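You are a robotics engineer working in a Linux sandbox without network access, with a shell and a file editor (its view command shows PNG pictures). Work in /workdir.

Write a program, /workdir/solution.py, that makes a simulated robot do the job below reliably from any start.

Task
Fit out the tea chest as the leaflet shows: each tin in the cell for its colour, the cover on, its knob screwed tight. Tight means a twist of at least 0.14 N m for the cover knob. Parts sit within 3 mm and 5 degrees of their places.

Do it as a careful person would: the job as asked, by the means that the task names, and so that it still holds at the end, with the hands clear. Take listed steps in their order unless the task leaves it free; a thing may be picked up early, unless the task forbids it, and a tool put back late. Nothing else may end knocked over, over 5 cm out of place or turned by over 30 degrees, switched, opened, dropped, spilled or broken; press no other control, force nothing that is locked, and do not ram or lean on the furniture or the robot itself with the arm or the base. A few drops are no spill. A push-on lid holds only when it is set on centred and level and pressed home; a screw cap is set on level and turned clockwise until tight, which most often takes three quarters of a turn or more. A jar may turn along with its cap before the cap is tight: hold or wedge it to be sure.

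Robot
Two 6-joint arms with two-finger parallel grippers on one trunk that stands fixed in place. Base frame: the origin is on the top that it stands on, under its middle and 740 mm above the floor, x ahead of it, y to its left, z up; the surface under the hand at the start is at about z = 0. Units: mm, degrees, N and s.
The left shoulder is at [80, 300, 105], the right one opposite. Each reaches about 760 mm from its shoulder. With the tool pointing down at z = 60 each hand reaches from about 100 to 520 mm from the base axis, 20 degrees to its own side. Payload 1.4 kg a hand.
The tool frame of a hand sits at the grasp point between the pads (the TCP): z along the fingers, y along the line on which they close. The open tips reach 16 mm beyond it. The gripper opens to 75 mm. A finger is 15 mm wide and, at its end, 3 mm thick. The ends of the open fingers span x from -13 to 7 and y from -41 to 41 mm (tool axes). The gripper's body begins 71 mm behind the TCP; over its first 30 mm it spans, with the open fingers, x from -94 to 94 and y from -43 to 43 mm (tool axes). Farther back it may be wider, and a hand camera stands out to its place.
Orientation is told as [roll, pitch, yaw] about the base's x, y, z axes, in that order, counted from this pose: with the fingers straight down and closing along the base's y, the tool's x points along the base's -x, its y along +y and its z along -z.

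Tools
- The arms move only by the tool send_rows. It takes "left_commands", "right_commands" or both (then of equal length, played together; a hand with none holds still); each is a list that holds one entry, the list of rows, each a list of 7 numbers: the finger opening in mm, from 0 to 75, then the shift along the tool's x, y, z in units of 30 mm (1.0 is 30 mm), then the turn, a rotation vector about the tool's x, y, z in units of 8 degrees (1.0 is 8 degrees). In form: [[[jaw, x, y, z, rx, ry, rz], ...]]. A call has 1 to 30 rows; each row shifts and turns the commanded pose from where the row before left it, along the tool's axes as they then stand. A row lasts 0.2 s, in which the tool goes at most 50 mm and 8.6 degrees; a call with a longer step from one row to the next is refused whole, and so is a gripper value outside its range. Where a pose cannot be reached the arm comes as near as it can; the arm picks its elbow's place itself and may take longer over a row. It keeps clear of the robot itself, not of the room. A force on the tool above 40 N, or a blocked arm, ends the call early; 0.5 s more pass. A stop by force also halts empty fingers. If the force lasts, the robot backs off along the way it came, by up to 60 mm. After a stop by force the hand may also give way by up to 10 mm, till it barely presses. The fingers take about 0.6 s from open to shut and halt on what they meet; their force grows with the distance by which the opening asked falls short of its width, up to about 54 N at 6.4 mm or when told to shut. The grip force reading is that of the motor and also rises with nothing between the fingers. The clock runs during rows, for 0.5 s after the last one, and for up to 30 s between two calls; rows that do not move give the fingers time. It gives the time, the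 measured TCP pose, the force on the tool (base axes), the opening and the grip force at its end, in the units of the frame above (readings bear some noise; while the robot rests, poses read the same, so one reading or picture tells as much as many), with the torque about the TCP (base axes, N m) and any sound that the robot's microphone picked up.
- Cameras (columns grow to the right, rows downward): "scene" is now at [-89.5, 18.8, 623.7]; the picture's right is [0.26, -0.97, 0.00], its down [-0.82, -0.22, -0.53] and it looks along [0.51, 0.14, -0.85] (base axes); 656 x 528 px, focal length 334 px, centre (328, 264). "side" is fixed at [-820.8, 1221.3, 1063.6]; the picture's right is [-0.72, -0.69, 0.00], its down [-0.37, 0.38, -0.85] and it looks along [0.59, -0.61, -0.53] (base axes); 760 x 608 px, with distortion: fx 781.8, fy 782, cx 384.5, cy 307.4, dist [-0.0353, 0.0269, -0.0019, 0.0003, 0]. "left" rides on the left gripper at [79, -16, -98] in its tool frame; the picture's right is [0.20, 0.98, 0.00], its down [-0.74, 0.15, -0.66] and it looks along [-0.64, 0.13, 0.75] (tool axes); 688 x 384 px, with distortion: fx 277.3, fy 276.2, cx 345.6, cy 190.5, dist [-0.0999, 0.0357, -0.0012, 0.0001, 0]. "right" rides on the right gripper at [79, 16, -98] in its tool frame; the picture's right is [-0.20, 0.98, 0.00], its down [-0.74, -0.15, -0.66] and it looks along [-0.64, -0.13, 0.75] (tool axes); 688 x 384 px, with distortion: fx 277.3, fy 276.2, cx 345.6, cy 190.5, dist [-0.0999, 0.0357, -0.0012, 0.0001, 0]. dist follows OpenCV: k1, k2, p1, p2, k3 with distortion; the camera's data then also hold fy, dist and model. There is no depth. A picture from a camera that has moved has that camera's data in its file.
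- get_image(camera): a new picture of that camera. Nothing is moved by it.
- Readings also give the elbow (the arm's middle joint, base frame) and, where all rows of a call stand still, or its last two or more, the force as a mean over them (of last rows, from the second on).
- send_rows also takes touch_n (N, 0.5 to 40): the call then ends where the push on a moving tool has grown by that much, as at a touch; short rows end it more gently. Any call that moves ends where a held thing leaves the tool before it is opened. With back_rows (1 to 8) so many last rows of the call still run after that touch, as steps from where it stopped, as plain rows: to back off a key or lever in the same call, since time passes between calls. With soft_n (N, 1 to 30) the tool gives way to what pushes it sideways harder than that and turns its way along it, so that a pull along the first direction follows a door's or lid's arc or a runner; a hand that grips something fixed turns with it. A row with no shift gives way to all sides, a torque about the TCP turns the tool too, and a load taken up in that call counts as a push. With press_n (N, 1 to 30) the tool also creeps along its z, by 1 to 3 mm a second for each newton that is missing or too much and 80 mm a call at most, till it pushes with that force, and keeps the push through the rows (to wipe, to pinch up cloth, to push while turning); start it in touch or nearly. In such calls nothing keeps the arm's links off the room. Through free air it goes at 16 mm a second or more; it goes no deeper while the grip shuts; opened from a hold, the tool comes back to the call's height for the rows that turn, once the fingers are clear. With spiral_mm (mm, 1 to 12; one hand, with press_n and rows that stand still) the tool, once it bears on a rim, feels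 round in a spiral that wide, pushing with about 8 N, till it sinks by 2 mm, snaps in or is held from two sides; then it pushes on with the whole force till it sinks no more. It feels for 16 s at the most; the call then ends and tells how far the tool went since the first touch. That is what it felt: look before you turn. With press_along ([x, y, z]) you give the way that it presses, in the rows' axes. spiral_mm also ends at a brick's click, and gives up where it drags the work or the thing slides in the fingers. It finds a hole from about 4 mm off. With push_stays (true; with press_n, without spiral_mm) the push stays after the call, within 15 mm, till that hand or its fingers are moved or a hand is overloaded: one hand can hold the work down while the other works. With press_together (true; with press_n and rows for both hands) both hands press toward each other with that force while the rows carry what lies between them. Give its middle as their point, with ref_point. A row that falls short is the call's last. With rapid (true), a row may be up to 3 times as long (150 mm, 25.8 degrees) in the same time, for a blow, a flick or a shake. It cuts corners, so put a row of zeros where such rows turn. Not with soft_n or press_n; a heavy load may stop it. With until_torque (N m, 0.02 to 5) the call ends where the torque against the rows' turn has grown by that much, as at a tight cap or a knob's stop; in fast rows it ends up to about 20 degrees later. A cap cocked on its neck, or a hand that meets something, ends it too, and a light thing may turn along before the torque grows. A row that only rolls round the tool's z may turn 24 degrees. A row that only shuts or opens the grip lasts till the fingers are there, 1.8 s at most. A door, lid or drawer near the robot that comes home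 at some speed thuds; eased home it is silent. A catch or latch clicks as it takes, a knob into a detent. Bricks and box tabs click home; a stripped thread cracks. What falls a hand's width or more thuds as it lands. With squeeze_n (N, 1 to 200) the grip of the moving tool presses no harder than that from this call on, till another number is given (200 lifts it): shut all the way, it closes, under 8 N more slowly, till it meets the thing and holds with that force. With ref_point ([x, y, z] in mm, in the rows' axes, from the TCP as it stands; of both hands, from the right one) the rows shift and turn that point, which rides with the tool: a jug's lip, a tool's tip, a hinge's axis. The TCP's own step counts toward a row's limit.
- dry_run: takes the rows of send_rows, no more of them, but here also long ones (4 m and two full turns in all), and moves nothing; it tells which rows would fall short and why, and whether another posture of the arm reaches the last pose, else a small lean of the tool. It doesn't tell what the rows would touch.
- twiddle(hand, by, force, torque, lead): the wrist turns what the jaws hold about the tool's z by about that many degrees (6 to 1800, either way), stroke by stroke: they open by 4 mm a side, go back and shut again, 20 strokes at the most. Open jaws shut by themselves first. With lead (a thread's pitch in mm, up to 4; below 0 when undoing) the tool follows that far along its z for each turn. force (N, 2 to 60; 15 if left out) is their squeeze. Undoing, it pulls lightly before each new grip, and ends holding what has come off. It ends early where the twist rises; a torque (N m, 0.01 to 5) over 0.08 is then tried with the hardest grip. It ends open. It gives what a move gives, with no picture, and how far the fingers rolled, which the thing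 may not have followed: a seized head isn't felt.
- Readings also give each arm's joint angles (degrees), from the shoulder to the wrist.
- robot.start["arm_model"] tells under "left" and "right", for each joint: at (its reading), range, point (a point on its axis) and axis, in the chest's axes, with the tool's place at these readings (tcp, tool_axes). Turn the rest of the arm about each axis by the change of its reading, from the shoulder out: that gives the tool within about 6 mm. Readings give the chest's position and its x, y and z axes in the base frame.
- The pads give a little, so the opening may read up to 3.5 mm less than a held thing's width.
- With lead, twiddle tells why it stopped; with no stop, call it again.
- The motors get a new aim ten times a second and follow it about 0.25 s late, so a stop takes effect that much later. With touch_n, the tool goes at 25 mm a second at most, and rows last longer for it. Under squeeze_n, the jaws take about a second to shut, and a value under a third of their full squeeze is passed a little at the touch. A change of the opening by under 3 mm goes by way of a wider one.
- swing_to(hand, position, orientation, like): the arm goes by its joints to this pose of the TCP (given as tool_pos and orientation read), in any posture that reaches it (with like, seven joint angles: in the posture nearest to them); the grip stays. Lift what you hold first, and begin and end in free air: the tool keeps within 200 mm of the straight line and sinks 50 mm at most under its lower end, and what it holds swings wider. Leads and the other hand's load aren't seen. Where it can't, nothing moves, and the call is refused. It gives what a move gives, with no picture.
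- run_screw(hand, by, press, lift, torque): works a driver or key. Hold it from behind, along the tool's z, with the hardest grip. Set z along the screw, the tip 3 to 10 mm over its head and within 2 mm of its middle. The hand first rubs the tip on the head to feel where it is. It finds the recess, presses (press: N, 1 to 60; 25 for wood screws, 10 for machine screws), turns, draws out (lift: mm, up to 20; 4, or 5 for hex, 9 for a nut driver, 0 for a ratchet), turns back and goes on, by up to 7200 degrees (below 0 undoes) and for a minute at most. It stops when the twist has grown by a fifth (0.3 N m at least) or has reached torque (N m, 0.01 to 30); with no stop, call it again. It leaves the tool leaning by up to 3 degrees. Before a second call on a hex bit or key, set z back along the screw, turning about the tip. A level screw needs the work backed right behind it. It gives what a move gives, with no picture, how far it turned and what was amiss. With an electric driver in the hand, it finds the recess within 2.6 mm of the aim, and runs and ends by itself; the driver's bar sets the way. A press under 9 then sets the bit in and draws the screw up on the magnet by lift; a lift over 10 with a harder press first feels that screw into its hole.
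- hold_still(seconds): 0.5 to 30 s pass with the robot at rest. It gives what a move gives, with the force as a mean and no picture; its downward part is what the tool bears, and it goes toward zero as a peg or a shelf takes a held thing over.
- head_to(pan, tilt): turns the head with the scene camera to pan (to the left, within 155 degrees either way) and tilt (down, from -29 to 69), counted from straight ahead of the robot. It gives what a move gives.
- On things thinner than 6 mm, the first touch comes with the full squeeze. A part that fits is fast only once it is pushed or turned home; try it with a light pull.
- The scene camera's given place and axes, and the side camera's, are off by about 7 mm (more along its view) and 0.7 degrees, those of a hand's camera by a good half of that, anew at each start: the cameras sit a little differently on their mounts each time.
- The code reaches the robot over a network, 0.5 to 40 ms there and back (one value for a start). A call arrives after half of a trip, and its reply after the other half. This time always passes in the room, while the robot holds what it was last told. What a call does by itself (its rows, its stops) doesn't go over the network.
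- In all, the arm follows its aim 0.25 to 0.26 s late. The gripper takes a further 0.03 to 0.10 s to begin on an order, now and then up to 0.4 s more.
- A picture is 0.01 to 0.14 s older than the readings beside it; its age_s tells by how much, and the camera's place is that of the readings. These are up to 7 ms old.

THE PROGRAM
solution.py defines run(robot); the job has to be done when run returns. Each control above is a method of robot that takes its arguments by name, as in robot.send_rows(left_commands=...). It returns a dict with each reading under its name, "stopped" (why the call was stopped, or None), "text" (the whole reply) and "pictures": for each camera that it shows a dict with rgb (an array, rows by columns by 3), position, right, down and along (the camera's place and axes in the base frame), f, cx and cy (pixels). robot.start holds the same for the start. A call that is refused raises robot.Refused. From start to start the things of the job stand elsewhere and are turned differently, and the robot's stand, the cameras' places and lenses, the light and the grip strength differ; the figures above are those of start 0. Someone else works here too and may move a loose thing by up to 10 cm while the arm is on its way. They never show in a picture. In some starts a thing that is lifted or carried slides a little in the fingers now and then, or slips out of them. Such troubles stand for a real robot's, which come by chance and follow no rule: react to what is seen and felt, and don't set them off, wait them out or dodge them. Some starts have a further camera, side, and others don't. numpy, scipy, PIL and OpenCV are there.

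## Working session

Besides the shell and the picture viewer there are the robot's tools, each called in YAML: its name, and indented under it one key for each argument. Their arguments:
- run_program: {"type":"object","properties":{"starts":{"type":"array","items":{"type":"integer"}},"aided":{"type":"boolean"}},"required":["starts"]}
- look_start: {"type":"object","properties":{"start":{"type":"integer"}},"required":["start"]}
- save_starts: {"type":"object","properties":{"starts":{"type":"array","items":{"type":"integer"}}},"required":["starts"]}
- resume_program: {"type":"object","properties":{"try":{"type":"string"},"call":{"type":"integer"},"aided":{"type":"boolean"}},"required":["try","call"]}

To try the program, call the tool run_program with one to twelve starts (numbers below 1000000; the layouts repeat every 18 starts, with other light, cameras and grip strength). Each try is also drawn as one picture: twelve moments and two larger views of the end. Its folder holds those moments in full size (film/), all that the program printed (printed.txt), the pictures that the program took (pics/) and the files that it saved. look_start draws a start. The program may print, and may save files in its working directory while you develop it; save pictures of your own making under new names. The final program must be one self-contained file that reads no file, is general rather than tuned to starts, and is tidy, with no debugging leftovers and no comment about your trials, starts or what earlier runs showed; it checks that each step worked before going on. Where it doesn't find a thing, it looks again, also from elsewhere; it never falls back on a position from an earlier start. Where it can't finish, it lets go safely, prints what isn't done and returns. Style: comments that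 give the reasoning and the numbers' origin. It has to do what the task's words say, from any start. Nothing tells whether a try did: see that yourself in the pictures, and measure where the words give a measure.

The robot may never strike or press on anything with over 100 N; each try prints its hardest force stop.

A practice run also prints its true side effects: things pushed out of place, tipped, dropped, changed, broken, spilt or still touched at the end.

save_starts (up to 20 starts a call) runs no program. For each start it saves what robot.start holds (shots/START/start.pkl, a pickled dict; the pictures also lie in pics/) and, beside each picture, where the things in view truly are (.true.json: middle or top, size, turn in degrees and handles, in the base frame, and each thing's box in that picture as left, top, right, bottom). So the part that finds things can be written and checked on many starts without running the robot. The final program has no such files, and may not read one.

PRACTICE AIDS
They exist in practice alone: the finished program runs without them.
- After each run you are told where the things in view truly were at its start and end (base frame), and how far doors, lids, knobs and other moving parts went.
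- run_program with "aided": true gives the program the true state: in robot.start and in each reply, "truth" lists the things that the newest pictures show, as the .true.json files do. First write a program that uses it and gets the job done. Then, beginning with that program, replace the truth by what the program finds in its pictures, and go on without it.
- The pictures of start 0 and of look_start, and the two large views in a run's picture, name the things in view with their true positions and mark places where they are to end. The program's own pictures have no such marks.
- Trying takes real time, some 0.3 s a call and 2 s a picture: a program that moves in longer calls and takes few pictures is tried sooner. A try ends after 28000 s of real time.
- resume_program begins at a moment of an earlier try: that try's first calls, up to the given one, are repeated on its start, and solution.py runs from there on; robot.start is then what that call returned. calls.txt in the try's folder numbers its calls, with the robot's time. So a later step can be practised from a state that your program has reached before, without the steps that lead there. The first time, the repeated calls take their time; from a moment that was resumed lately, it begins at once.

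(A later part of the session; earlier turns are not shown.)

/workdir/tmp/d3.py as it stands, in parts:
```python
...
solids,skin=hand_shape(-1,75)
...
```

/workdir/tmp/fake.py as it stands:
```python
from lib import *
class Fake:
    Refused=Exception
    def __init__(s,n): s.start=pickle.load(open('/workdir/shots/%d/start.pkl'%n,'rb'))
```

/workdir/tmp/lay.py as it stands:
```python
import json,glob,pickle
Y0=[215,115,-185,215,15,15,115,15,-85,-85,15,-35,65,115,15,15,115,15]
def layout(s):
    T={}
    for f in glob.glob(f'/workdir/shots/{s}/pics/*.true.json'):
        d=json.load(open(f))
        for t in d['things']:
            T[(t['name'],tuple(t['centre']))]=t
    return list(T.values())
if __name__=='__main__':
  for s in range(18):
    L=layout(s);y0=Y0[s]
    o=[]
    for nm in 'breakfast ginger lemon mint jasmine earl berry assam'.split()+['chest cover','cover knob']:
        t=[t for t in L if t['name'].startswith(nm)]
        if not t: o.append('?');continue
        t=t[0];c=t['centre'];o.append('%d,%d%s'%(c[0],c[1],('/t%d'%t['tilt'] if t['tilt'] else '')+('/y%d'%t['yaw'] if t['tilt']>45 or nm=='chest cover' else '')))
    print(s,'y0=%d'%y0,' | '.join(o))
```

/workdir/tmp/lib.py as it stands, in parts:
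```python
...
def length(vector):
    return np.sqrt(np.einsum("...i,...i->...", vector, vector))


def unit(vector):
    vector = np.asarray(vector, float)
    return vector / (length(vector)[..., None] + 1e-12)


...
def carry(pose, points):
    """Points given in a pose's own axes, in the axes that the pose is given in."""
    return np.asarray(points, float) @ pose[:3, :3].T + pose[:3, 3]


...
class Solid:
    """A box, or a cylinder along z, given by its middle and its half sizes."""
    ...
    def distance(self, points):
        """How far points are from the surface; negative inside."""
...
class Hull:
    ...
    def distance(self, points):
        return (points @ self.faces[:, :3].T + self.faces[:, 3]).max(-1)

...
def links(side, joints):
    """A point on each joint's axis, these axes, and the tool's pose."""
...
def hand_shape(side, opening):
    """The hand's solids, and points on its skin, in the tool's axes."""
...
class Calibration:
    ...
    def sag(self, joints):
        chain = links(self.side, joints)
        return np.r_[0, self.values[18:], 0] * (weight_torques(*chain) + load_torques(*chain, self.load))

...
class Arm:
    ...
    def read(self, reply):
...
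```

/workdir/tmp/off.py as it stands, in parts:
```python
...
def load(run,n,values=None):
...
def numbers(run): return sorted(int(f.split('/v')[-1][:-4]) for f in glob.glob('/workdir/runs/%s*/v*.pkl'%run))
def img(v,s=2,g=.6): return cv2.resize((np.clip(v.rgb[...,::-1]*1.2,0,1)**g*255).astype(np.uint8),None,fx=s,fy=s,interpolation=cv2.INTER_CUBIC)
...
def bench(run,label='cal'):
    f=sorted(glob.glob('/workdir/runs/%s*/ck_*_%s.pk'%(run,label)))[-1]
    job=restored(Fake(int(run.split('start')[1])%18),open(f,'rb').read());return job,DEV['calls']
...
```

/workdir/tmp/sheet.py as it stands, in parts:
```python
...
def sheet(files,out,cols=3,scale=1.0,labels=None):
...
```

```bash
cd /workdir && ./lg 023_start24 "^.219 " 200 | sed -n '5,22p'; echo; ./lg 023_start21 "^.512 " 200 | grep -v "CHECKP\|REPLY" | head -60
```

```text
[219 306] plan short divider 3 9 16 2.9
[219 306] -> left home 2.9 tilt 5 [35.39 0 19.94] [-25 -12 133 58 92 67.] [40 20 96 61 90 42.]
[223 312] refit short divider 3 [0.51 0.62 -0.35 -1.56 -0.27 -0.06] 64 merit 0.62 share 0.62 exposed 1.00
[224 313] settled 0 [-0.05 0.36 -0.42] [-0.07 -0.1 -0.03]
[225 315] at hold [0.25 -1.69 -0.87 -0.14 0.05 -0.01]
[226 316] gripped 2.9 [0.53 0.92 0.65 -0.14 0.1 0.11]
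[227 317] CHECKPOINT held short divider 3 real 470 cpu 83 mem 383
[231 323] load short divider 3 [-30.9 0.03 5.97 -0.01 -1.69 0.04] 0 0.00 [10 0.4 10 0.3 10 0.2] w 2.9
[232 325] CHECKPOINT recover real 476 cpu 83 mem 383
[234 325] load short divider 3 [-5.47 0.15 -10.19 0.04 20.3 0.05] 16 0.50 [0.49 0.35 3.7 0.27 0.91 0.2] w 2.9
[234 325] plan short divider 3 1 16 inf
[234 325] SETBACK no hold brings the short divider 3 to its place [([375.0, 59.0, 144.0], 180.0, 12), ([338.0, 171.0, 37.0], -180.0, 0), ([337.0, 115.0, 37.0], -180.0, 0)]
[234 325] CHECKPOINT recover real 478 cpu 83 mem 383
[236 326] load short divider 3 [-0.34 -0 0.62 -0.02 1.78 0.01] 17 0.55 [0.36 0.36 3.94 0.28 0.65 0.2] w 2.9
[236 326] plan short divider 3 1 16 inf
[236 326] SETBACK no hold brings the short divider 3 to its place [([375.0, 59.0, 145.0], 180.0, 12), ([338.0, 171.0, 37.0], -180.0, 0), ([337.0, 115.0, 37.0], -180.0, 0)]
[236 326] CHECKPOINT recover real 479 cpu 84 mem 383
[238 327] load short divider 3 [0.09 -0.02 -0.62 -0.05 -0.06 0.01] 17 0.55 [0.4 0.36 3.94 0.28 0.72 0.2] w 2.9

[512 710] SETBACK the assam tin isn't where it was expected [([148.0, 298.0, 24.0], -133.0, 90)]
[524 732] spot assam tin 0.44 (([143.92, 277 , 25.94]), ([-0.78, 0.62, 0.09]))
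[524 732] spot assam tin 0.44 (([143.92, 277 , 25.94]), ([-0.78, 0.62, 0.09]))
[527 738] spot assam tin 0.47 (([144.04, 274.91, 29.51]), ([-0.8 , 0.6 , 0.07]))
[527 738] plan assam tin 3 39 inf
[527 738] -> right (([349.76, -55.84, 31.9]), ([0.67, -0.74, 0.])) 36.8 tilt 120 [-4.33 0 -2.5] [70 57 53 48 59 113.] [58 37 86 66 117 -68.]
[527 738] SETBACK there is no free way for the right arm [([148.0, 298.0, 24.0], -133.0, 90)]
[527 738] plan assam tin 3 39 inf
[527 738] -> right (([349.76, -55.84, 31.9]), ([0.67, -0.74, 0.])) 38.2 tilt 120 [-4.33 0 -2.5] [70 57 53 48 59 113.] [58 37 86 66 117 -68.]
[527 738] SETBACK there is no free way for the right arm [([148.0, 298.0, 24.0], -133.0, 90)]
[527 738] plan assam tin 3 39 inf
[527 738] -> right (([154.33, 57.14, 23.9]), ([-0.98, 0.21, 0.])) 39.0 tilt 120 [4.33 0 -29.5] [75 58 41 57 61 -61.] [64 31 86 70 59 -103.]
[532 775] refit assam tin [-3.32 6.65 -1.65 0.99 -7.76 0.03] 39 merit 0.42 share 0.42 exposed 0.92
[532 775] SETBACK the assam tin isn't where it was expected [([148.0, 298.0, 24.0], -133.0, 90)]
[544 795] spot assam tin 0.72 (([145.67, 283.75, 25.54]), ([-0.74, 0.67, 0.03]))
[544 795] plan assam tin 1 39 inf
[544 795] -> right (([154.33, 57.14, 23.9]), ([-0.98, 0.21, 0.])) 47.0 tilt 125 [4.1 0 -29.87] [74 56 46 50 60 -56.] [62 33 85 73 55 -106.]
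[549 832] refit assam tin [-1.57 6.05 2.76 -0.6 -1.21 -0.] 74 merit 0.81 share 0.81 exposed 0.93
[552 834] refit assam tin [-0.64 -0.31 0.49 0.09 0.32 0.] 81 merit 0.87 share 0.87 exposed 0.93
[561 841] settled 7 [-3.34 -4.04 1.24] [-0.34 0.11 0.23]
[562 843] at hold [2.37 -5.89 -0.36 0.79 -0.18 0.13]
[563 844] plan assam tin 1 39 inf
[563 844] -> left (([154.33, 57.14, 23.9]), ([-0.98, 0.21, 0.])) 44.1 tilt 90 [-5 0 -27.] [2 -9 139 66 77 -44.] [56 10 116 55 90 42.]
[568 880] refit assam tin [2.33 0.04 -3.69 -0.23 1.57 0.] 80 merit 0.68 share 0.68 exposed 0.93
[571 882] refit assam tin [5.83 -1.48 -4.92 1.72 7.15 -0.01] 81 merit 0.63 share 0.63 exposed 1.00
[574 884] refit assam tin [-1.54 0.93 0.87 -0.87 -4.47 0.01] 75 merit 0.69 share 0.69 exposed 0.85
[583 891] settled 7 [-4.73 -1.88 -5.21] [-0.46 1.73 -0.29]
[585 894] SETBACK something holds the left arm back [([151.0, 301.0, 24.0], -132.0, 90)]
[586 895] plan assam tin 1 39 inf
[586 895] -> right (([154.33, 57.14, 23.9]), ([-0.81, 0.59, 0.])) 55.0 tilt 130 [3.83 0 -30.21] [74 58 44 51 59 -58.] [59 21 103 51 48 -80.]
[591 933] refit assam tin [7.94 4.76 -0.78 -3.53 0.99 0.01] 67 merit 0.63 share 0.68 exposed 1.00
[594 935] refit assam tin [0.86 -1.13 -0.2 -0.07 0.05 -0.] 67 merit 0.61 share 0.68 exposed 1.00
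[598 938] settled 3 [-0.75 -0.32 3.] [0.24 -0.05 -0.06]
[599 940] at hold [4.54 -6.95 -6.39 1.02 -0 0.39]
[600 941] plan assam tin 1 39 inf
[600 941] -> left (([154.33, 57.14, 23.9]), ([-0.98, 0.21, 0.])) 48.1 tilt 90 [-5 0 -27.] [3 -10 138 66 75 -46.] [56 10 116 55 90 42.]
[605 972] refit assam tin [9.65 -0.8 0.53 -3.06 6.35 -0.01] 85 merit 0.68 share 0.68 exposed 0.97
[608 974] refit assam tin [-0.56 -0.43 0.09 0.29 -3.8 -0.] 76 merit 0.68 share 0.68 exposed 0.87
[617 981] settled 7 [-2.94 -2.05 -4.7] [-0.43 1.41 -0.24]
[619 984] SETBACK something holds the left arm back [([151.0, 301.0, 24.0], -132.0, 90)]
[619 984] NOT DONE something holds the left arm back
[621 988] END real 1163 cpu 354
```

```bash
cd /workdir && ls runs/023_start24/pics | tail -14 | tr '\n' ' '; cat tmp/sheet.py; cat tmp/off.py; python3 -c "
import sys,glob;sys.path.insert(0,'tmp')
from sheet import sheet
f=lambda r,n:sorted(glob.glob('runs/023_start%d/pics/%03d_*.png'%(r,n))+glob.glob('runs/023_start%d/pics/%03d_*.jpg'%(r,n)))[0]
sheet([f(24,223),f(24,231),f(24,234),f(21,552),f(21,574),f(21,608)],'tmp/a.png',2,1.0)"
```

```text
268_left.json 268_left.png 270_left.json 270_left.png 272_left.json 272_left.png 274_left.json 274_left.png 276_left.json 276_left.png 278_left.json 278_left.png 282_left.json 282_left.png import cv2,sys,numpy as np
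def sheet(files,out,cols=3,scale=1.0,labels=None):
    ims=[cv2.imread(f) if isinstance(f,str) else f for f in files]
    ims=[cv2.resize(i,None,fx=scale,fy=scale,interpolation=cv2.INTER_AREA if scale<1 else cv2.INTER_CUBIC) for i in ims]
    h=max(i.shape[0] for i in ims);w=max(i.shape[1] for i in ims)
    rows=(len(ims)+cols-1)//cols
    S=np.zeros((rows*h,cols*w,3),np.uint8)
    for k,i in enumerate(ims):
        S[k//cols*h:k//cols*h+i.shape[0],k%cols*w:k%cols*w+i.shape[1]]=i
        t=labels[k] if labels else (files[k][-34:] if isinstance(files[k],str) else str(k))
        cv2.putText(S,t,(k%cols*w+4,k//cols*h+14),0,0.45,(0,255,255),1)
    cv2.imwrite(out,S)
if __name__=='__main__':
    sheet(sys.argv[4:],sys.argv[1],int(sys.argv[2]),float(sys.argv[3]))
from lib import *
import glob
from sheet import sheet
from lay import layout
from fake import Fake
class A(Arm):
    def __init__(s,side,joints,opening,values):
        s.side,s.joints,s.opening,s.lean=side,joints,opening,np.zeros(6);s.calibration=Calibration(side);s.calibration.values=values
def load(run,n,values=None):
    run=glob.glob('/workdir/runs/%s*'%run)[0]
    d=pickle.load(open('%s/v%03d.pkl'%(run,n),'rb'));N=sorted(int(f.split('/v')[-1][:-4]) for f in glob.glob(run+'/v*.pkl'));f=sorted(glob.glob(run+'/pics/*.png'),key=lambda f:int(f.split('/')[-1].split('_')[0]))[N.index(n)-len(N)]
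    d['picture']['rgb']=cv2.imread(f)[...,::-1].copy()
    arms=[A(*a) for a in d['arms']]
    if values and 'side' in d:
        c=Calibration(d['side']);c.values=values[d['side']];d['tool']=c.tool(d['joints'],d['lean']);d['pose']=d['tool']@c.mount()
    v=View(d['picture'],d['pose']);v.d=d;v.arms=arms;v.n=n
    v.screens=[Hand(d['side'],d['opening'],d['tool'])]+arms[d['side']>0].body() if 'side' in d else arms[0].body()+arms[1].body()
    return v
def numbers(run): return sorted(int(f.split('/v')[-1][:-4]) for f in glob.glob('/workdir/runs/%s*/v*.pkl'%run))
def img(v,s=2,g=.6): return cv2.resize((np.clip(v.rgb[...,::-1]*1.2,0,1)**g*255).astype(np.uint8),None,fx=s,fy=s,interpolation=cv2.INTER_CUBIC)
def dots(im,v,P,s=2,c=(0,255,0),r=1):
    for p in v.project(P): cv2.circle(im,tuple(int(x) for x in np.clip(((p+.5)*s-.5)*16,-1e6,1e6)),int(16*r),c,-1,cv2.LINE_AA,4)
def rect(v,o,a,b,ra,rb,s=4,grid=10,g=.5):
    A_,B_=np.meshgrid(np.arange(ra[0],ra[1],1/s),np.arange(rb[0],rb[1],1/s))
    im=sample(img(v,4,g),(v.project(o+A_[...,None]*a+B_[...,None]*b)+.5)*4-.5).copy()
    for x in range(-200,200,grid):
        for y in range(-200,200,grid):
            cv2.circle(im,(int((x-ra[0])*s),int((y-rb[0])*s)),2 if x==0 or y==0 else 1,(0,0,255) if x%(5*grid)==0 or y%(5*grid)==0 else (0,200,0),-1)
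    return im
def bench(run,label='cal'):
    f=sorted(glob.glob('/workdir/runs/%s*/ck_*_%s.pk'%(run,label)))[-1]
    job=restored(Fake(int(run.split('start')[1])%18),open(f,'rb').read());return job,DEV['calls']
def true_of(s,part,job):
    from lay import Y0
    key={'cover':'chest cover','knob':'cover knob'}.get(part.name,part.name.split()[0])
    L=[l for l in layout(s%18) if l['name'].startswith(key)]
    kit=job.board.pose
    return [(carry(kit,np.array(l['centre'])-[338,Y0[s%18],48*(part.name=='cover')]),l['tilt'],l['yaw']) for l in L]Traceback (most recent call last):
  File "<string>", line 5, in <module>
    sheet([f(24,223),f(24,231),f(24,234),f(21,552),f(21,574),f(21,608)],'tmp/a.png',2,1.0)
           ~^^^^^^^^
  File "<string>", line 4, in <lambda>
    f=lambda r,n:sorted(glob.glob('runs/023_start%d/pics/%03d_*.png'%(r,n))+glob.glob('runs/023_start%d/pics/%03d_*.jpg'%(r,n)))[0]
                 ~~~~~~~~~~~~~~~~~~~~~~~~~~~~~~~~~~~~~~~~~~~~~~~~~~~~~~~~~~~~~~~~~~~~~~~~~~~~~~~~~~~~~~~~~~~~~~~~~~~~~~~~~~~~~~~^^^
IndexError: list index out of range
```

View /workdir/tmp/a.png

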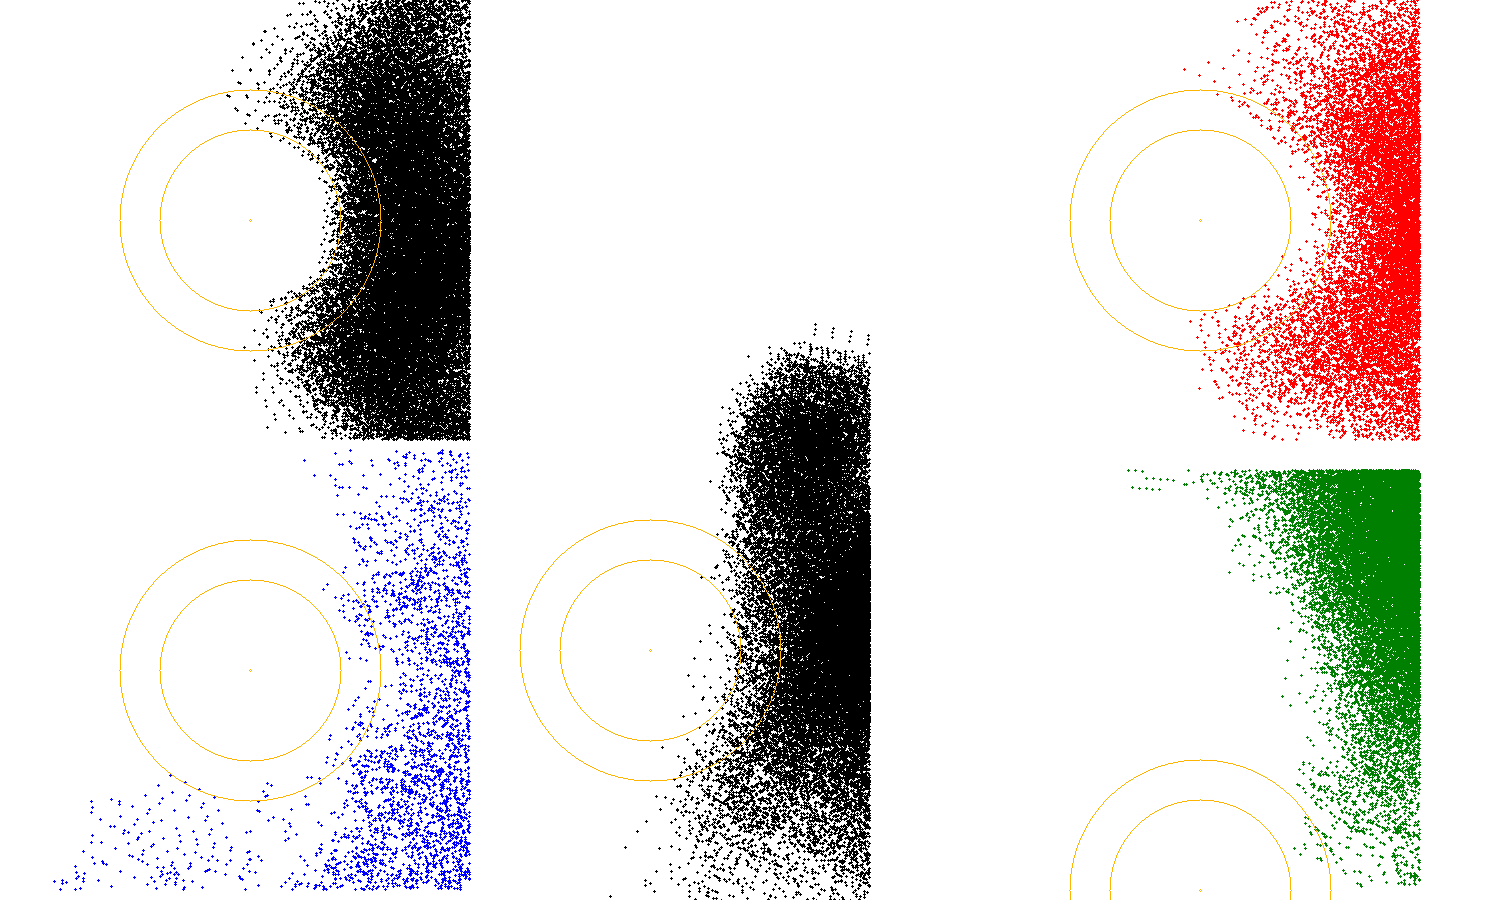

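```bash
cd /workdir && cat > pv <<'EOF'
#!/usr/bin/env python3
"""pv RUN n n ... [RUN n n ...] -> tmp/a.png"""
import sys,os; sys.path.insert(0,'/workdir/tmp')
if os.path.exists('/workdir/tmp/a.png'): os.remove('/workdir/tmp/a.png')
from off import *
ims=[];L=[]
for a in sys.argv[1:]:
    if '_' in a: run=a
    else:
        n=min(numbers(run),key=lambda k:abs(k-int(a))); ims.append(img(load(run,n),1,.75)); L.append('%s %d'%(run,n))
sheet(ims,'/workdir/tmp/a.png',int(os.environ.get('C',2)),float(os.environ.get('S',1)),L)
EOF
chmod +x pv; ./pv 023_start24 223 231 234 023_start21 552 574 608
```

```text
(no output)
```

View /workdir/tmp/a.png

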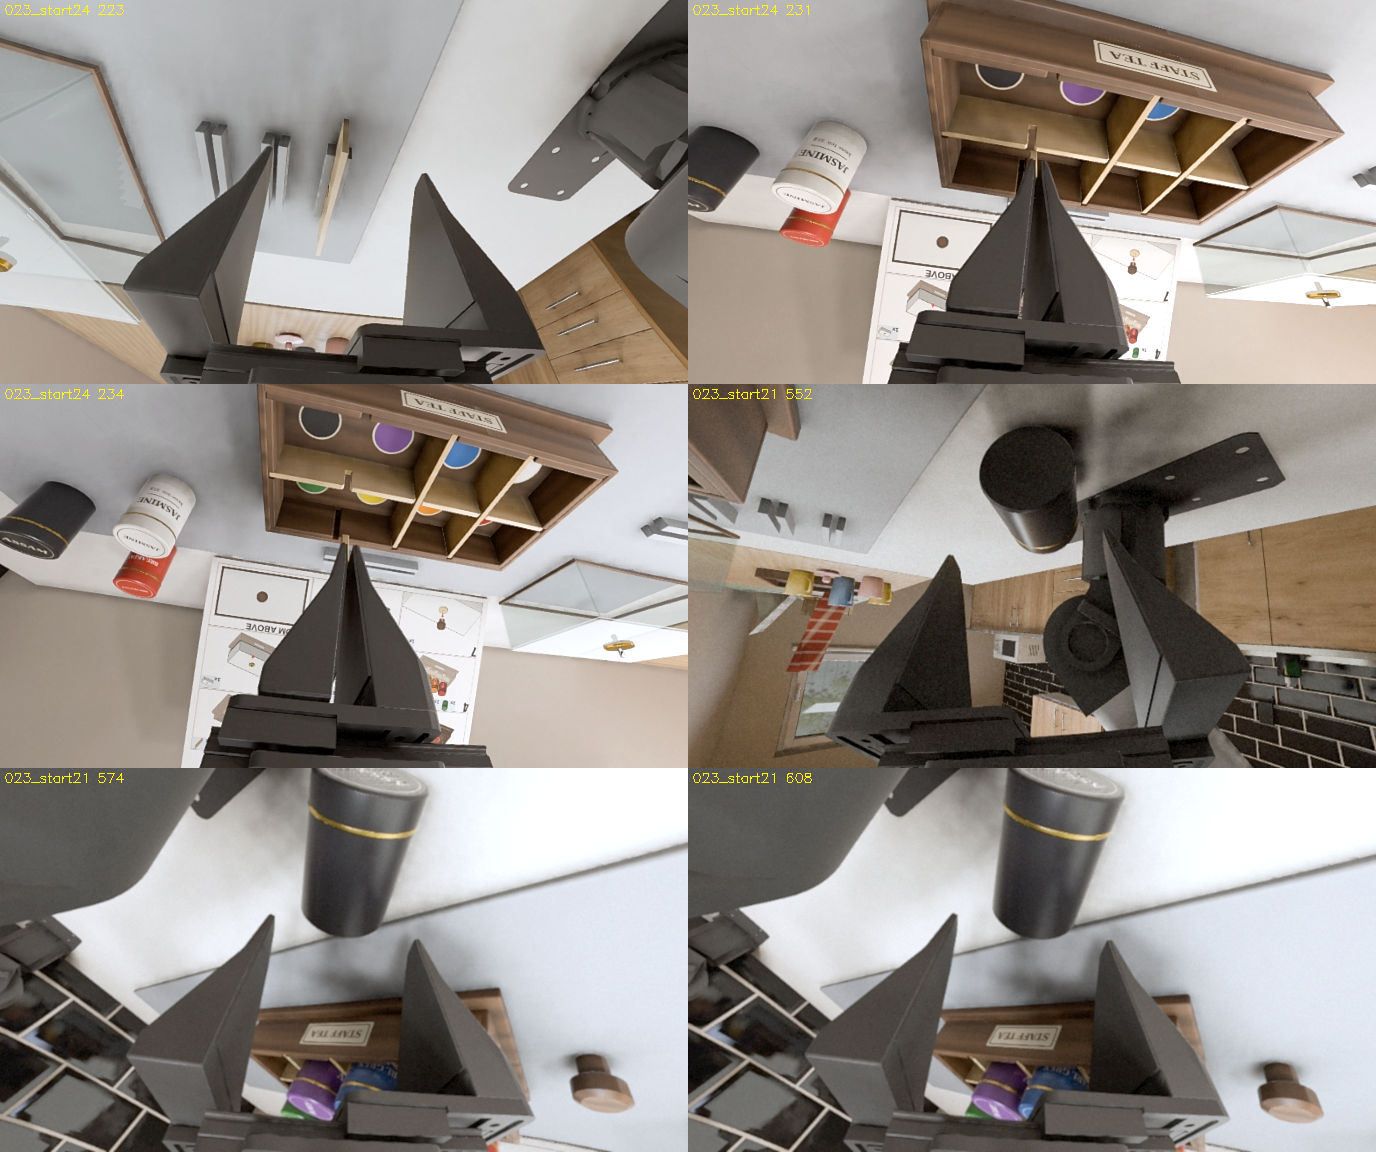

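```bash
cd /workdir && grep -h "spot short\|spot long\|] chest \[3" runs/023_start24/log.txt | sed 's/  */ /g' | cut -c1-120; grep "borne short" runs/023_start24/log.txt | sed 's/  */ /g' | cut -c1-150 | tail -8; cat > tmp/st.py <<'EOF'
import re,sys,glob,numpy as np
for f in sorted(glob.glob('/workdir/runs/%s*/log.txt'%sys.argv[1])):
    for l in open(f):
        m=re.match(r'\[(\d+) \d+\] (load|confirm) ([a-z \d]+?) (True|False)? ?\[([^\]]+)\] ?(\d+)? ?([\d.]+)?',l)
        if m:
            v=np.array(m.group(5).split(),float)
            if m.group(2)=='load' and (abs(v).max()>2.5 or float(m.group(7))<0.65) or m.group(2)=='confirm' and (abs(v).max()>3 or m.group(4)=='False'): print(f.split('/')[-2],m.group(1),m.group(2),m.group(3),m.group(4) or '',v.round(1),m.group(6) or '',m.group(7) or '')
EOF
python3 tmp/st.py 023 | sed 's/  */ /g' | grep -v "start24 2[34][2468]"; ./lg 023_start20 "CHECKPOINT assam" 170 | grep -v "stroke\|refit.*tin\|settled" | head -40
```

```text
[5 6] chest [336.65 108.27 13.34] 0.9895833333333334 1.0
[106 142] spot long divider 0.84 (array([479.29, 108.69, 25.84]), array([-0.03, 0. , 1. ]))
[106 142] spot short divider 1 0.81 (array([296.53, 409.08, 27.19]), array([-0., 0., 1.]))
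[106 142] spot short divider 2 0.77 (array([340.76, 406.78, 26.33]), array([-0., 0., 1.]))
[106 142] spot short divider 3 0.59 (array([250.28, 381.39, 28.12]), array([-0. , 0.01, 1. ]))
[106 142] borne short divider 2 [251. 408. 27.] 0 [2 1 5 8] [0.53 0.51 0.5 0.5 ] [0.76 0.55 0.42 0.77] -> 0.54
[106 142] borne short divider 2 [339. 391. 27.] 0 [10 12 15 8] [0.96 0.69 0.57 0.52] [0.6 0.79 0.78 0.66] -> 0.63
[106 142] borne short divider 2 [425. 687. 19.] 0 [12 15 8 9] [0.36 0.36 0.34 0.34] [0.01 0.16 0.71 0.73] -> 0.32
[106 142] borne short divider 3 [251. 408. 27.] 0 [2 1 5 8] [0.53 0.51 0.5 0.5 ] [0.76 0.55 0.42 0.77] -> 0.54
[106 142] borne short divider 3 [425. 687. 19.] 0 [12 15 8 9] [0.36 0.36 0.34 0.34] [0.01 0.16 0.71 0.73] -> 0.32
[106 142] borne short divider 3 [247. 376. 27.] 0 [2 1 5 8] [0.56 0.54 0.52 0.52] [0.72 0.61 0.61 0.76] -> 0.59
[106 142] borne short divider 3 [462. 111. 27.] 0 [14 17 11 3] [0.91 0.85 0.8 0.78] [0. 0.72 0.38 0.51] -> 0.36
[106 142] borne short divider 3 [462. 55. 27.] 0 [23 11 17 26] [0.87 0.86 0.83 0.82] [0.05 0.89 0.82 0.58] -> 0.53
023_start20 301 load lemon tin [ 0.5 -0.9 0.4 -0. 3.2 -0. ] 70 0.82
023_start20 433 load earl grey tin [ 2.9 -1.1 0.5 -0.8 2.3 -0. ] 74 0.87
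023_start20 570 confirm knob True [ 0.3 1.1 4.3 -0.3 0.5 -0. ] 
023_start21 347 load ginger tin [-2. -0.4 1.2 -0.4 -4.2 0. ] 52 0.81
023_start21 379 confirm ginger tin True [-3.7 -1.5 -0.1 0.2 -1. -0. ] 
023_start21 502 confirm berry tin True [-3.3 0.4 0. 0.2 0.5 -0. ] 
023_start23 366 load jasmine tin [ 0.5 -1.6 0.2 -0. 4. -0. ] 56 0.58
023_start23 374 confirm jasmine tin True [ 3.7 2.1 -1.2 5.4 -4.9 -0. ] 
023_start23 453 load earl grey tin [-1.1 -0.1 0.8 0.4 -2.8 -0. ] 54 0.98
023_start23 473 load earl grey tin [-0.6 0.1 -3.6 0.1 0.3 0. ] 41 0.67
023_start24 231 load short divider 3 [-30.9 0. 6. -0. -1.7 0. ] 0 0.00
023_start24 240 load short divider 3 [ 0.3 0. 1.4 0. -0. 0. ] 18 0.58
023_start24 251 load short divider 3 [ 0.4 0.2 -12. 0. 2.6 0. ] 3 0.08
[501 708] CHECKPOINT assam tin real 886 cpu 214 mem 384
[504 712] chest [-1.61 0.26 -0.73 0.24 -0.08 0.28] 223 0.82 [0.06 0.14 0.17 0.1 0.07 0.04]
[507 718] chest [-0.5 0.73 -0.88 0.14 0.06 -0.16] 142 0.80 [0.08 0.2 0.15 0.08 0.07 0.05]
[510 724] chest [1.73 -0.77 -0.2 0.07 -0.2 0.1] 142 0.84 [0.12 0.11 0.12 0.06 0.08 0.05]
[510 724] plan cover 131 74 8.5
[510 724] -> right home 8.5 tilt 40 [4.74 3.97 98.98] [46 39 62 41 93 7.] [15 -17 127 35 74 -18.]
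[514 730] refit cover [-1.09 -2.12 -0.46 -0.26 -0.05 0.14] 115 merit 0.93 share 0.93 exposed 0.52
[517 733] at hold [-2.5 -0.66 0.24 -0.1 -0.14 0.13]
[525 740] gripped 4.6 [0.69 0.38 -0.45 -0 0.25 0.06]
[526 741] CHECKPOINT held cover real 910 cpu 218 mem 384
[529 746] load cover [-1.01 -1.45 -0.03 -0.21 0.17 -0.23] 121 0.88 [0.17 0.12 0.09 0.03 0.04 0.08] w 4.8
[529 746] chest [-3.06 0.46 -0.7 -0.02 0.23 -0.68] 34 0.69 [0.53 0.38 0.45 0.21 0.23 0.29]
[533 749] load cover [-0.28 -0.09 -0.16 0 -0.03 -0.31] 51 0.85 [0.36 0.17 0.16 0.07 0.1 0.19] w 4.8
[533 749] chest [0.73 -0.2 -0.91 0.01 0.19 0.39] 69 0.66 [0.22 0.11 0.1 0.1 0.13 0.1]
[537 753] cover [0.03 -0.46 29.17 0.11 -0.22 0.25] [1.1 0.6 -1.8]
[538 755] cover [-3.55 -0.98 -0.86 -0.48 0.9 0.2] [-2.9 -1.6 6.9]
[543 760] chest [1.01 0.44 -0.45 0.22 -0.01 0.14] 67 0.58 [0.21 0.1 0.09 0.07 0.12 0.08]
[543 760] refit cover [-1.7 -0.22 -0.87 0.17 -0.12 -0.] 41 merit 0.35 share 0.76 exposed 0.23
[543 760] confirm cover True [-1.7 -0.22 -0.87 0.17 -0.12 -0.]
[543 760] CHECKPOINT cover real 926 cpu 220 mem 384
[543 760] plan knob 38 34 3.5
[543 760] -> right home 3.5 tilt 10 [1.56 0 15.86] [77 -10 134 50 93 27.] [21 9 93 71 90 6.]
[547 766] refit knob [-0.2 -1.54 0.13 0.38 -0.15 0.] 60 merit 0.94 share 0.94 exposed 1.00
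[549 769] at hold [-0.79 -0.77 -1 -0.28 -0.23 -0.14]
[550 770] gripped 28.3 [0.82 -0.2 1.15 0.24 0.29 -0.02]
[551 772] CHECKPOINT held knob real 934 cpu 222 mem 384
[554 776] load knob [-1.55 -0.27 0.69 0.02 1.7 0.] 37 1.00 [0.45 0.1 0.47 0.24 0.46 0.2] w 28.3
[554 776] refit cover [0.22 0.92 -0.31 0.04 -0.2 0.] 35 merit 0.38 share 0.65 exposed 0.24
[564 785] knob [1.02 -0.66 6.96 0.35 0.56 0.17] [3 -0.3 7.6]
[570 793] refit knob [0.3 1.11 4.3 -0.28 0.51 -0.] 63 merit 0.98 share 0.98 exposed 1.00
[570 793] confirm knob True [0.3 1.11 4.3 -0.28 0.51 -0.]
[570 793] CHECKPOINT on stud real 951 cpu 223 mem 384
[570 793] screw right 20 10.000000000649868 [23.7 9.11 92.74 78.12 79.65 -71.68] [19.05 9.11 92.75 78.32 98.92 75.19]
[573 797] refit knob [0.4 0.46 -0.06 1.39 -1.06 -0.] 56 merit 0.88 share 0.88 exposed 1.00
[636 982] tighten [0.23 0.38 0.51]
[639 985] CHECKPOINT knob real 1099 cpu 224 mem 384
[639 985] CHECKPOINT recover real 1099 cpu 224 mem 384
[640 987] END real 1099 cpu 224
```

```bash
cd /workdir && cat > tmp/d4.py <<'EOF'
exec(open('tmp/d3.py').read().split('def gaps')[0])
from off import bench
def own(side,q,op):
    P,A,T=links(side,q); skin=hand_shape(side,op)[1]; pts=carry(T,skin)
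    u=unit(P[2]-P[1]); l=pts-P[1]; d=length(l-np.outer(np.maximum(l@u,0),u))-np.where(skin[:,0]>60,39.5,48.5)
    return d[skin[:,0]>60].min(),d[skin[:,0]<=60].min(),Solid(P[0]*[1,1,0],(38,101,60)).distance(pts).min()
g=np.array([own(-1,q,75) for q in Q]).min(1)
print([(t,int((bad&(g>t)).sum()),int((~bad&(g<t)).sum())) for t in (0,2,4,6,8)])
import re
for run,ns in (('023_start21',(556,560,562,572,576,580,583,584,596,599,613,617,618)),('023_start26',(262,269,270,271)),('023_start23',(298,489))):
    job,_=bench(run)
    for l in open('runs/%s/moves.txt'%run):
        if int(l.split()[0]) in ns:
            arm=job.arms[l.split()[1]=='r']; v=[np.array(x.split(),float) for x in re.findall(r'\[([^\]]+)\]',l)]; q=v[1]; c=arm.calibration
            print(run,l.split()[:2],q,v[2].round(1),'F',v[3],np.round(own(arm.side,q,70)),np.round(own(arm.side,q+c.values[:6]+c.sag(q),70)))
EOF
python3 tmp/d4.py | sed 's/  */ /g; s/\. / /g'
```

```text
[(0, 29, 23), (2, 18, 50), (4, 8, 88), (6, 5, 117), (8, 3, 145)]
023_start21 ['556', 'r'] [ 75 59 36 57 61 -55.] [ 0.8 -2.6 3 -1.7 -1.1 0.8] F [1.7 3.7 0.3] [207 104 371.] [215 111 376.]
023_start21 ['560', 'r'] [ 75 60 35 57 61 -55.] [ 1.1 -3.1 4 -2 -0.2 0.7] F [-0.7 -1.6 -0.3] [205 100 373.] [213 107 378.]
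023_start21 ['562', 'r'] [ 74 60 40 52 61 -55.] [ 0.6 -2.3 2.6 -1.2 -1 0.6] F [-1 1 0.4] [225 120 375.] [232 126 380.]
023_start21 ['572', 'l'] [ -5 -15 134 72 72 -51.] [ 0.5 0 -0.2 -0.4 -0.7 0 ] F [ 1.5 -0.7 0.4] [26 25 52.] [22 28 54.]
023_start21 ['576', 'l'] [ -1 -13 135 70 75 -46.] [ 1.2 2.5 1.4 -1.7 -1 -0.4] F [-3.2 3.5 13.7] [21 26 50.] [18 29 51.]
023_start21 ['580', 'l'] [ -1 -13 135 70 75 -47.] [ 1.4 2.8 2.3 -2 -1.6 -0.4] F [-3.1 5.2 17.7] [23 25 50.] [19 28 51.]
023_start21 ['583', 'l'] [ -1 -13 135 69 75 -47.] [ 1.4 3 2.3 -1.7 -1.9 -0.4] F [-2.7 4.3 19 ] [24 28 54.] [21 31 55.]
023_start21 ['584', 'l'] [ 0 -15 137 66 75 -44.] [ 2.4 5.5 4.7 -4.4 -2.2 0 ] F [-11.4 7.9 36.2] [17 29 56.] [13 32 56.]
023_start21 ['596', 'r'] [ 74 54 46 50 60 -53.] [ 1 -2 1.8 0 -1.3 0.4] F [2.6 6.9 0.5] [239 142 364.] [246 148 368.]
023_start21 ['599', 'r'] [ 73 54 49 46 60 -54.] [ 0.5 0.1 1.6 -1.1 -0.7 -0 ] F [0.9 2.5 1 ] [253 153 370.] [260 158 374.]
023_start21 ['613', 'l'] [ -1 -13 135 70 75 -46.] [ 1.7 2.6 2.2 -2.3 -2 -1.6] F [-3.7 6.9 17.5] [21 26 50.] [18 29 51.]
023_start21 ['617', 'l'] [ -1 -13 135 70 75 -47.] [ 1.8 2.9 2.2 -2.1 -2 -1 ] F [-4.4 6.7 18.6] [23 25 50.] [19 28 51.]
023_start21 ['618', 'l'] [ 0 -15 137 66 75 -43.] [ 2.3 5.7 4.4 -4.5 -2.4 -0.9] F [-9.7 9.3 34.8] [16 30 56.] [10 33 56.]
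023_start26 ['262', 'r'] [ -5 -25 125 79 88 23.] [-9.9 -4.9 2.3 6.3 -3.5 -2.6] F [-1.6 -1.1 -1.2] [37 35 78.] [40 39 81.]
023_start26 ['269', 'r'] [ 16 -22 132 80 94 -18.] [ 0.3 -0.5 0.9 0.7 -0.7 0.6] F [-0.2 -0.7 -0.8] [-18 4 32.] [-20 9 35.]
023_start26 ['270', 'r'] [ 16 -22 132 80 94 -19.] [-0.1 0.9 6 -6.4 -0.6 0.4] F [ 0.4 -0.9 -0.2] [-16 3 32.] [-18 8 35.]
023_start26 ['271', 'r'] [ 16 -22 131 82 94 -18.] [ 1.5 -16.5 -5 3.3 1.7 1.3] F [ 0 -0.9 -1.1] [-18 -0 34.] [-20 5 35.]
023_start23 ['298', 'r'] [ 85 -22 135 73 95 -38.] [-0.4 0.8 2.8 -2.8 -0.4 0 ] F [-0.8 0.4 1.1] [28 9 -0.] [32 5 -1.]
023_start23 ['489', 'r'] [ 5 -35 132 80 97 41.] [-4.3 -2.1 4.4 -4.2 -2.3 -4.8] F [ 0.8 -0.3 -0.2] [48 2 46.] [40 -1 43.]
```

```bash
cd /workdir && awk '$1>=510 && $1<=515 || $1>=545 && $1<=548 || $1>=564 && $1<=577 || $1==584' runs/023_start21/moves.txt | sed 's/  */ /g; s/\. / /g' | cut -c1-170; grep "calibrated" runs/023_start21/log.txt | sed 's/  */ /g' | cut -c1-200; awk '$1>=261 && $1<=262' runs/023_start26/moves.txt | sed 's/  */ /g; s/\. / /g' | cut -c1-170; sed -n '262p' runs/023_start26/calls.txt | cut -c1-400
```

```text
510 l at [167.2 256.6 66.5] q [ 4 -27 138 70 90 31.] lag [-0.92 -0.55 0.7 -0.05 -0.2 -0.57] F [-0.3 -0.6 1.4] M [0.04 0.01 0.02] w 46.8
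511 l at [166.2 256.9 95.2] q [ 4 -28 132 77 90 30.] lag [-1.02 -1.02 -0.75 0.88 -0.23 -0.48] F [ 0.8 0.7 -1.8] M [ 0.02 -0.01 -0.01] w 46.8
512 l at [211.9 246.2 146 ] q [ 19 -20 115 80 91 -14.] lag [ 24.69 24.35 -18.34 -0.53 -1.05 -83.48] F [ 1.4 -0.3 1.4] M [-0.01 0.01 -0.05] w 0.0
513 l at [211.3 246.4 145.5] q [ 19 -20 115 80 91 -14.] lag [ 0.3 0.1 -0.25 0.03 -0 -0.1 ] F [ 0.7 -1.2 1.1] M [ 0 -0.01 0.02] w 10.0
514 l at [220.3 289.3 251.2] q [ -1 -41 106 75 90 -0.] lag [ 0.26 0.18 -1.08 -0.57 -0.32 0.35] F [ 0.4 -2 0 ] M [0.02 0.04 0.01] w 75.0
515 r at [178.1 129.4 194.1] q [64 15 80 50 72 63.] lag [ 0.8 0.01 0.22 -0.59 -1.24 0.76] F [-2.5 -3 -2.2] M [ 0 -0.09 0 ] w 74.6
545 l at [163.3 419.3 254.5] q [-51 -41 105 75 90 -1.] lag [ 1.04 0.01 -0.47 -0.44 0.4 0.36] F [ 0.4 -0.6 -0.3] M [-0.06 0.02 0 ] w 75.0
546 r at [166.6 260.2 90 ] q [ 75 57 31 64 60 -56.] lag [ 0.98 -0.74 1.89 -0.64 -1.09 -0.08] F [-0.7 -4.4 -0.8] M [-0.04 -0.05 -0.03] w 74.6
547 r at [165.1 257.7 58.8] q [ 75 56 39 58 60 -56.] lag [ 0.98 -2.72 2.6 -1.61 -0.94 0.16] F [2.7 7.8 1.5] M [-0.02 -0.03 0.01] w 74.6
548 r at [165 257.9 59.3] q [ 75 56 39 58 60 -56.] lag [ 0.97 -2.63 2.51 -1.49 -0.94 0.16] F [2 4.6 0.7] M [-0.01 -0.01 -0.02] w 74.6
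564 r at [ 220.7 -306.5 248.7] q [ 3 -42 106 74 92 3.] lag [-2.64 0.02 0.23 1.11 -1.75 -1.89] F [0.5 0.3 1.4] M [ 0.01 -0.01 0.02] w 69.7
565 l at [174.4 284.3 82.9] q [ -1 -12 128 80 78 -47.] lag [ 0.86 0.69 -0.28 0.76 -0.31 -0.23] F [-0.4 0.1 -0.6] M [-0.02 -0.02 -0.01] w 70.0
566 l at [176.5 284.1 63.7] q [ -1 -10 131 75 78 -47.] lag [ 0.82 0.52 -0.1 -0.32 -0.34 0.09] F [0.1 0.3 0.9] M [0.03 0.06 0.02] w 70.0
567 l at [176.2 283.8 63.3] q [ -1 -10 131 75 78 -47.] lag [ 0.84 0.53 -0.21 -0.25 -0.27 -0.01] F [0.4 0.1 1 ] M [-0.01 0.04 -0.04] w 70.0
569 l at [178.8 281.4 62.1] q [ -1 -10 131 75 77 -47.] lag [ 0.58 -0.58 -0.01 -0.39 -0.52 0.48] F [ 1 -0.8 1.3] M [ 0.05 0.03 -0.04] w 70.0
570 l at [178.7 281.4 62.1] q [ -1 -10 131 75 77 -47.] lag [ 0.58 -0.58 -0.02 -0.4 -0.54 0.48] F [ 1.8 -0.2 0.5] M [ 0.06 -0.04 -0.06] w 70.0
572 l at [181.4 278.5 60.3] q [ -5 -15 134 72 72 -51.] lag [ 0.47 0.04 -0.18 -0.42 -0.68 0.04] F [ 1.5 -0.7 0.4] M [0.04 0.05 0 ] w 70.0
573 l at [181.3 278.5 60.2] q [ -5 -15 134 72 72 -51.] lag [ 0.47 0.04 -0.19 -0.43 -0.68 0.04] F [ 1.3 -0.2 0.8] M [0.02 0.04 0.03] w 70.0
575 l at [181 275.9 53 ] q [ -1 -13 135 70 75 -46.] lag [ 1.21 2.17 0.98 -1.39 -0.21 0.09] F [-4.8 2.7 12.5] M [-0.11 -1.57 0.28] w 69.5
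576 l at [181.2 275.2 52.8] q [ -1 -13 135 70 75 -46.] lag [ 1.22 2.52 1.39 -1.7 -0.97 -0.38] F [-3.2 3.5 13.7] M [-0.12 -1.58 0.33] w 69.5
577 l at [181.3 275.3 52 ] q [ -1 -13 135 70 75 -46.] lag [ 1.35 2.47 1.78 -1.89 -1.17 -0.47] F [-3.4 3.8 14.1] M [-0.04 -1.44 0.35] w 69.5
584 l at [184 272.2 43.2] q [ 0 -15 137 66 75 -44.] lag [ 2.45 5.46 4.73 -4.36 -2.23 0.04] F [-11.4 7.9 36.2] M [-0.23 -4.19 0.8 ] w 68.9
[36 44] calibrated right [-0.12 -0.47 1.53 -0.63 1.03 -3.49 -4.17 -6.14 0.05 0.14 -0.81 -0.05 2.94 -1.94 0.61 0.06 -0.02 0.07 0.05 0. 0.1 1.13] misses [0.65 0.51 0.82 0.6 0.82 0.5 0.82 0.66 0.89 0.76]
[67 85] calibrated left [ -0.31 0.55 -0.04 -1.02 -1.12 1.51 -2.79 -11.07 -0.78 0.08 -1.23 0.15 0.57 -3.21 -0.66 -0.12 -0.02 -0.08 0.01 0.13 0.3 0.67] misses [0.57 0.71 1.08 0.78 1.31 0.5 1.21 1.97 1.2
262 r at [ 181.6 -265.4 118.7] q [ -5 -25 125 79 88 23.] lag [-9.88 -4.89 2.3 6.31 -3.52 -2.61] F [-1.6 -1.1 -1.2] M [0.07 0 0 ] w 74.6
262 369.7 s send_rows
```

```bash
cd /workdir && for s in 20 21 23; do ./lg 023_start$s "CHECKPOINT short divider 3" 150 | grep -e "->" | grep -v "home [2-9]\.[0-9] " | head -9; echo; done;  ./lg 023_start18 "^.436 " 170 | grep -v "CHECKP\|REPLY" | head -24; grep -l "cover isn\|cover.*left the tool\|dropped" runs/0[12]*/log.txt
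```

```text
[287 384] -> right home 16.1 tilt 55 [1.15 0 22.2] [-99 17 122 47 56 84.] [-2 -9 137 17 45 -41.]
[334 450] -> right (([243.96, 20.04, 31.9]), ([-0.1 , 0.99, 0.])) 23.2 tilt 105 [4.83 0 -28.29] [-42 39 69 67 87 -23.] [53 18 103 50 78 -41.]
[420 597] -> right (([163.41, -655.89, 35.]), ([0., 0., 1.])) 24.6 tilt 55 [1.15 0 22.2] [-103 1 142 46 56 79.] [-84 3 129 10 49 -37.]

[319 424] -> right (([428.66, -276.24, 23.9]), ([-0.1 , 0.99, 0.])) 32.2 tilt 90 [-5 0 -27.] [50 51 52 68 95 -58.] [-6 28 91 61 89 81.]
[330 455] -> left (([177.31, 653.03, 23.9]), ([-0.98, 0.21, 0.])) 31.6 tilt 105 [4.83 0 -28.29] [36 34 79 55 82 -33.] [-67 29 89 66 107 100.]
[352 509] -> left home 17.1 tilt 55 [1.15 0 22.2] [-93 38 89 64 59 69.] [-10 7 117 54 36 -89.]
[478 660] -> right home 11.6 tilt 35 [1.64 0 26.02] [23 28 87 33 107 29.] [64 41 63 42 100 20.]
[527 738] -> right (([349.76, -55.84, 31.9]), ([0.67, -0.74, 0.])) 36.8 tilt 120 [-4.33 0 -2.5] [70 57 53 48 59 113.] [58 37 86 66 117 -68.]
[527 738] -> right (([349.76, -55.84, 31.9]), ([0.67, -0.74, 0.])) 38.2 tilt 120 [-4.33 0 -2.5] [70 57 53 48 59 113.] [58 37 86 66 117 -68.]
[527 738] -> right (([154.33, 57.14, 23.9]), ([-0.98, 0.21, 0.])) 39.0 tilt 120 [4.33 0 -29.5] [75 58 41 57 61 -61.] [64 31 86 70 59 -103.]
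[544 795] -> right (([154.33, 57.14, 23.9]), ([-0.98, 0.21, 0.])) 47.0 tilt 125 [4.1 0 -29.87] [74 56 46 50 60 -56.] [62 33 85 73 55 -106.]
[563 844] -> left (([154.33, 57.14, 23.9]), ([-0.98, 0.21, 0.])) 44.1 tilt 90 [-5 0 -27.] [2 -9 139 66 77 -44.] [56 10 116 55 90 42.]

[346 480] -> right home 13.6 tilt 50 [1.29 0 26.2] [-19 -13 142 32 125 64.] [77 39 82 53 139 -91.]
[442 614] -> right (([422.76, -215.98, 31.9]), ([-0.1 , -0.99, 0.])) 27.1 tilt 90 [5 0 -27.] [7 39 72 66 90 21.] [9 20 101 58 90 108.]
[458 657] -> right home 18.3 tilt 45 [1.41 0 26.91] [-7 20 107 52 44 -88.] [74 24 104 41 133 -101.]
[481 692] -> right home 11.0 tilt 5 [1.99 0 32.34] [-11 -26 139 72 88 25.] [41 27 81 73 84 76.]
[490 708] -> right home 15.3 tilt 20 [1.88 0 30.35] [-10 -23 139 72 88 29.] [62 11 108 52 107 -114.]
[490 708] -> right home 16.9 tilt 25 [1.81 0 29.68] [-13 -18 137 73 86 27.] [64 10 111 47 112 -113.]
[490 708] -> right home 18.5 tilt 25 [1.81 0 29.68] [-13 -18 137 73 86 27.] [64 10 111 47 112 -113.]
[490 708] -> right home 19.7 tilt 25 [1.81 0 29.68] [22 -8 135 74 100 6.] [64 10 111 47 112 -113.]
[490 708] -> right home 20.5 tilt 25 [1.81 0 29.68] [22 -8 135 74 100 6.] [64 10 111 47 112 -113.]

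[436 591] SETBACK the assam tin isn't where it was expected [([89.0, -13.0, 24.0], -142.0, 90)]
[446 603] spot assam tin 0.00 None
[449 608] spot assam tin 0.00 None
[452 613] spot assam tin 0.00 (([211.19, 50.97, 36.15]), ([0.19, -0.02, 0.98]))
[455 620] spot assam tin 0.00 (([211.19, 50.97, 36.15]), ([0.19, -0.02, 0.98]))
[485 660] SETBACK there is no free way for the right arm [([98.0, -9.0, 24.0], -141.0, 90)]
[485 660] art), part)
 ~~~~~~~~~~~~^^^^^^^^^^^^^^^^^^^^^^^^^^^^^^^^
 File "solution.py", line 2248, in persist
 return step()
 File "solution.py", line 2259, in <lambda>
 self.persist(lambda: self.bring(part), part)
 ~~~~~~~~~~^^^^^^
 File "solution.py", line 2216, in bring
 move, is_home = self.plan(part)
 ~~~~~~~~~^^^^^^
 File "solution.py", line 1857, in plan
 else self.options(part, part.pose, part.WIDE, self.HOVER))
 ~~~~~~~~~~~~^^^^^^^^^^^^^^^^^^^^^^^^^^^^^^^^^^^^^^^^
 File "solution.py", line 1806, in options
 twins, options = part.twins(pose), {}
 ~~~~~~~~~~^^^^^^
 File "solution.py", line 866, in twins
 level = self.twin_like(pose, frame(axes=spin(heading(pose[:3, 2]) * Z)))
```

```bash
cd /workdir && S=0.7 C=3 ./pv 023_start18 440 443 446 449 452 455 458 461 464 467 470 474; awk '$1>=436' runs/023_start18/moves.txt | sed 's/  */ /g; s/\. / /g; s/lag.*F/F/; s/M .*//' | awk 'NR%2==0' | cut -c1-100
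```

```text
437 l at [312 118.7 158.1] q [ 50 5 92 81 94 -81.] F [-1.1 1.7 -1.4] 
439 l at [306.9 145.3 209.4] q [ 53 -14 101 73 102 -81.] F [ 1.4 -1 1.3] 
442 l at [262.4 154.7 183.7] q [28 -8 98 78 74 11.] F [-1.5 0.2 -1.3] 
445 l at [247.1 157.6 185.1] q [ 62 -11 103 82 102 -54.] F [ 1 -0.9 0.6] 
448 l at [300.9 207 202.5] q [ 44 -7 96 81 112 -22.] F [-1.4 1.4 -1.7] 
451 l at [207.9 80.6 168.4] q [54 4 90 82 84 31.] F [-0.9 2 -1.4] 
454 l at [267.3 27.4 187.6] q [55 8 80 75 96 47.] F [-0.5 1.1 -0.7] 
458 l at [326.1 132.1 175.6] q [ 40 -5 98 75 112 101.] F [ 0.5 -1.3 2.3] 
461 l at [323.4 359.5 238.9] q [-29 -13 92 80 77 52.] F [ 0.1 -0.5 -0.7] 
464 l at [295.6 465.1 245.7] q [-52 -7 86 80 73 37.] F [-1.1 -2.5 -3 ] 
467 l at [ 15.9 578.5 186.1] q [-103 -11 100 71 77 -83.] F [0.4 1.9 1.1] 
470 l at [242.9 305.7 247.5] q [ 2 -40 105 75 91 1.] F [ 1.6 -2.5 2.2] 
473 r at [370.6 -62.5 208.7] q [27 8 82 63 68 8.] F [-3 -0.9 -2.5] 
476 r at [ 99.8 38.7 177.3] q [ 59 -3 115 42 37 29.] F [2.3 0 1.6] 
479 l at [184.8 423.1 247.1] q [-47 -40 105 76 92 2.] F [-1.6 0.8 1.7] 
481 r at [222.5 84.4 202.1] q [ 77 12 78 66 99 -55.] F [-0.1 -2.3 -1.8] 
484 r at [ 419.2 -185.8 190.9] q [ 14 -4 100 61 70 -107.] F [1.4 0.1 1 ] 
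```

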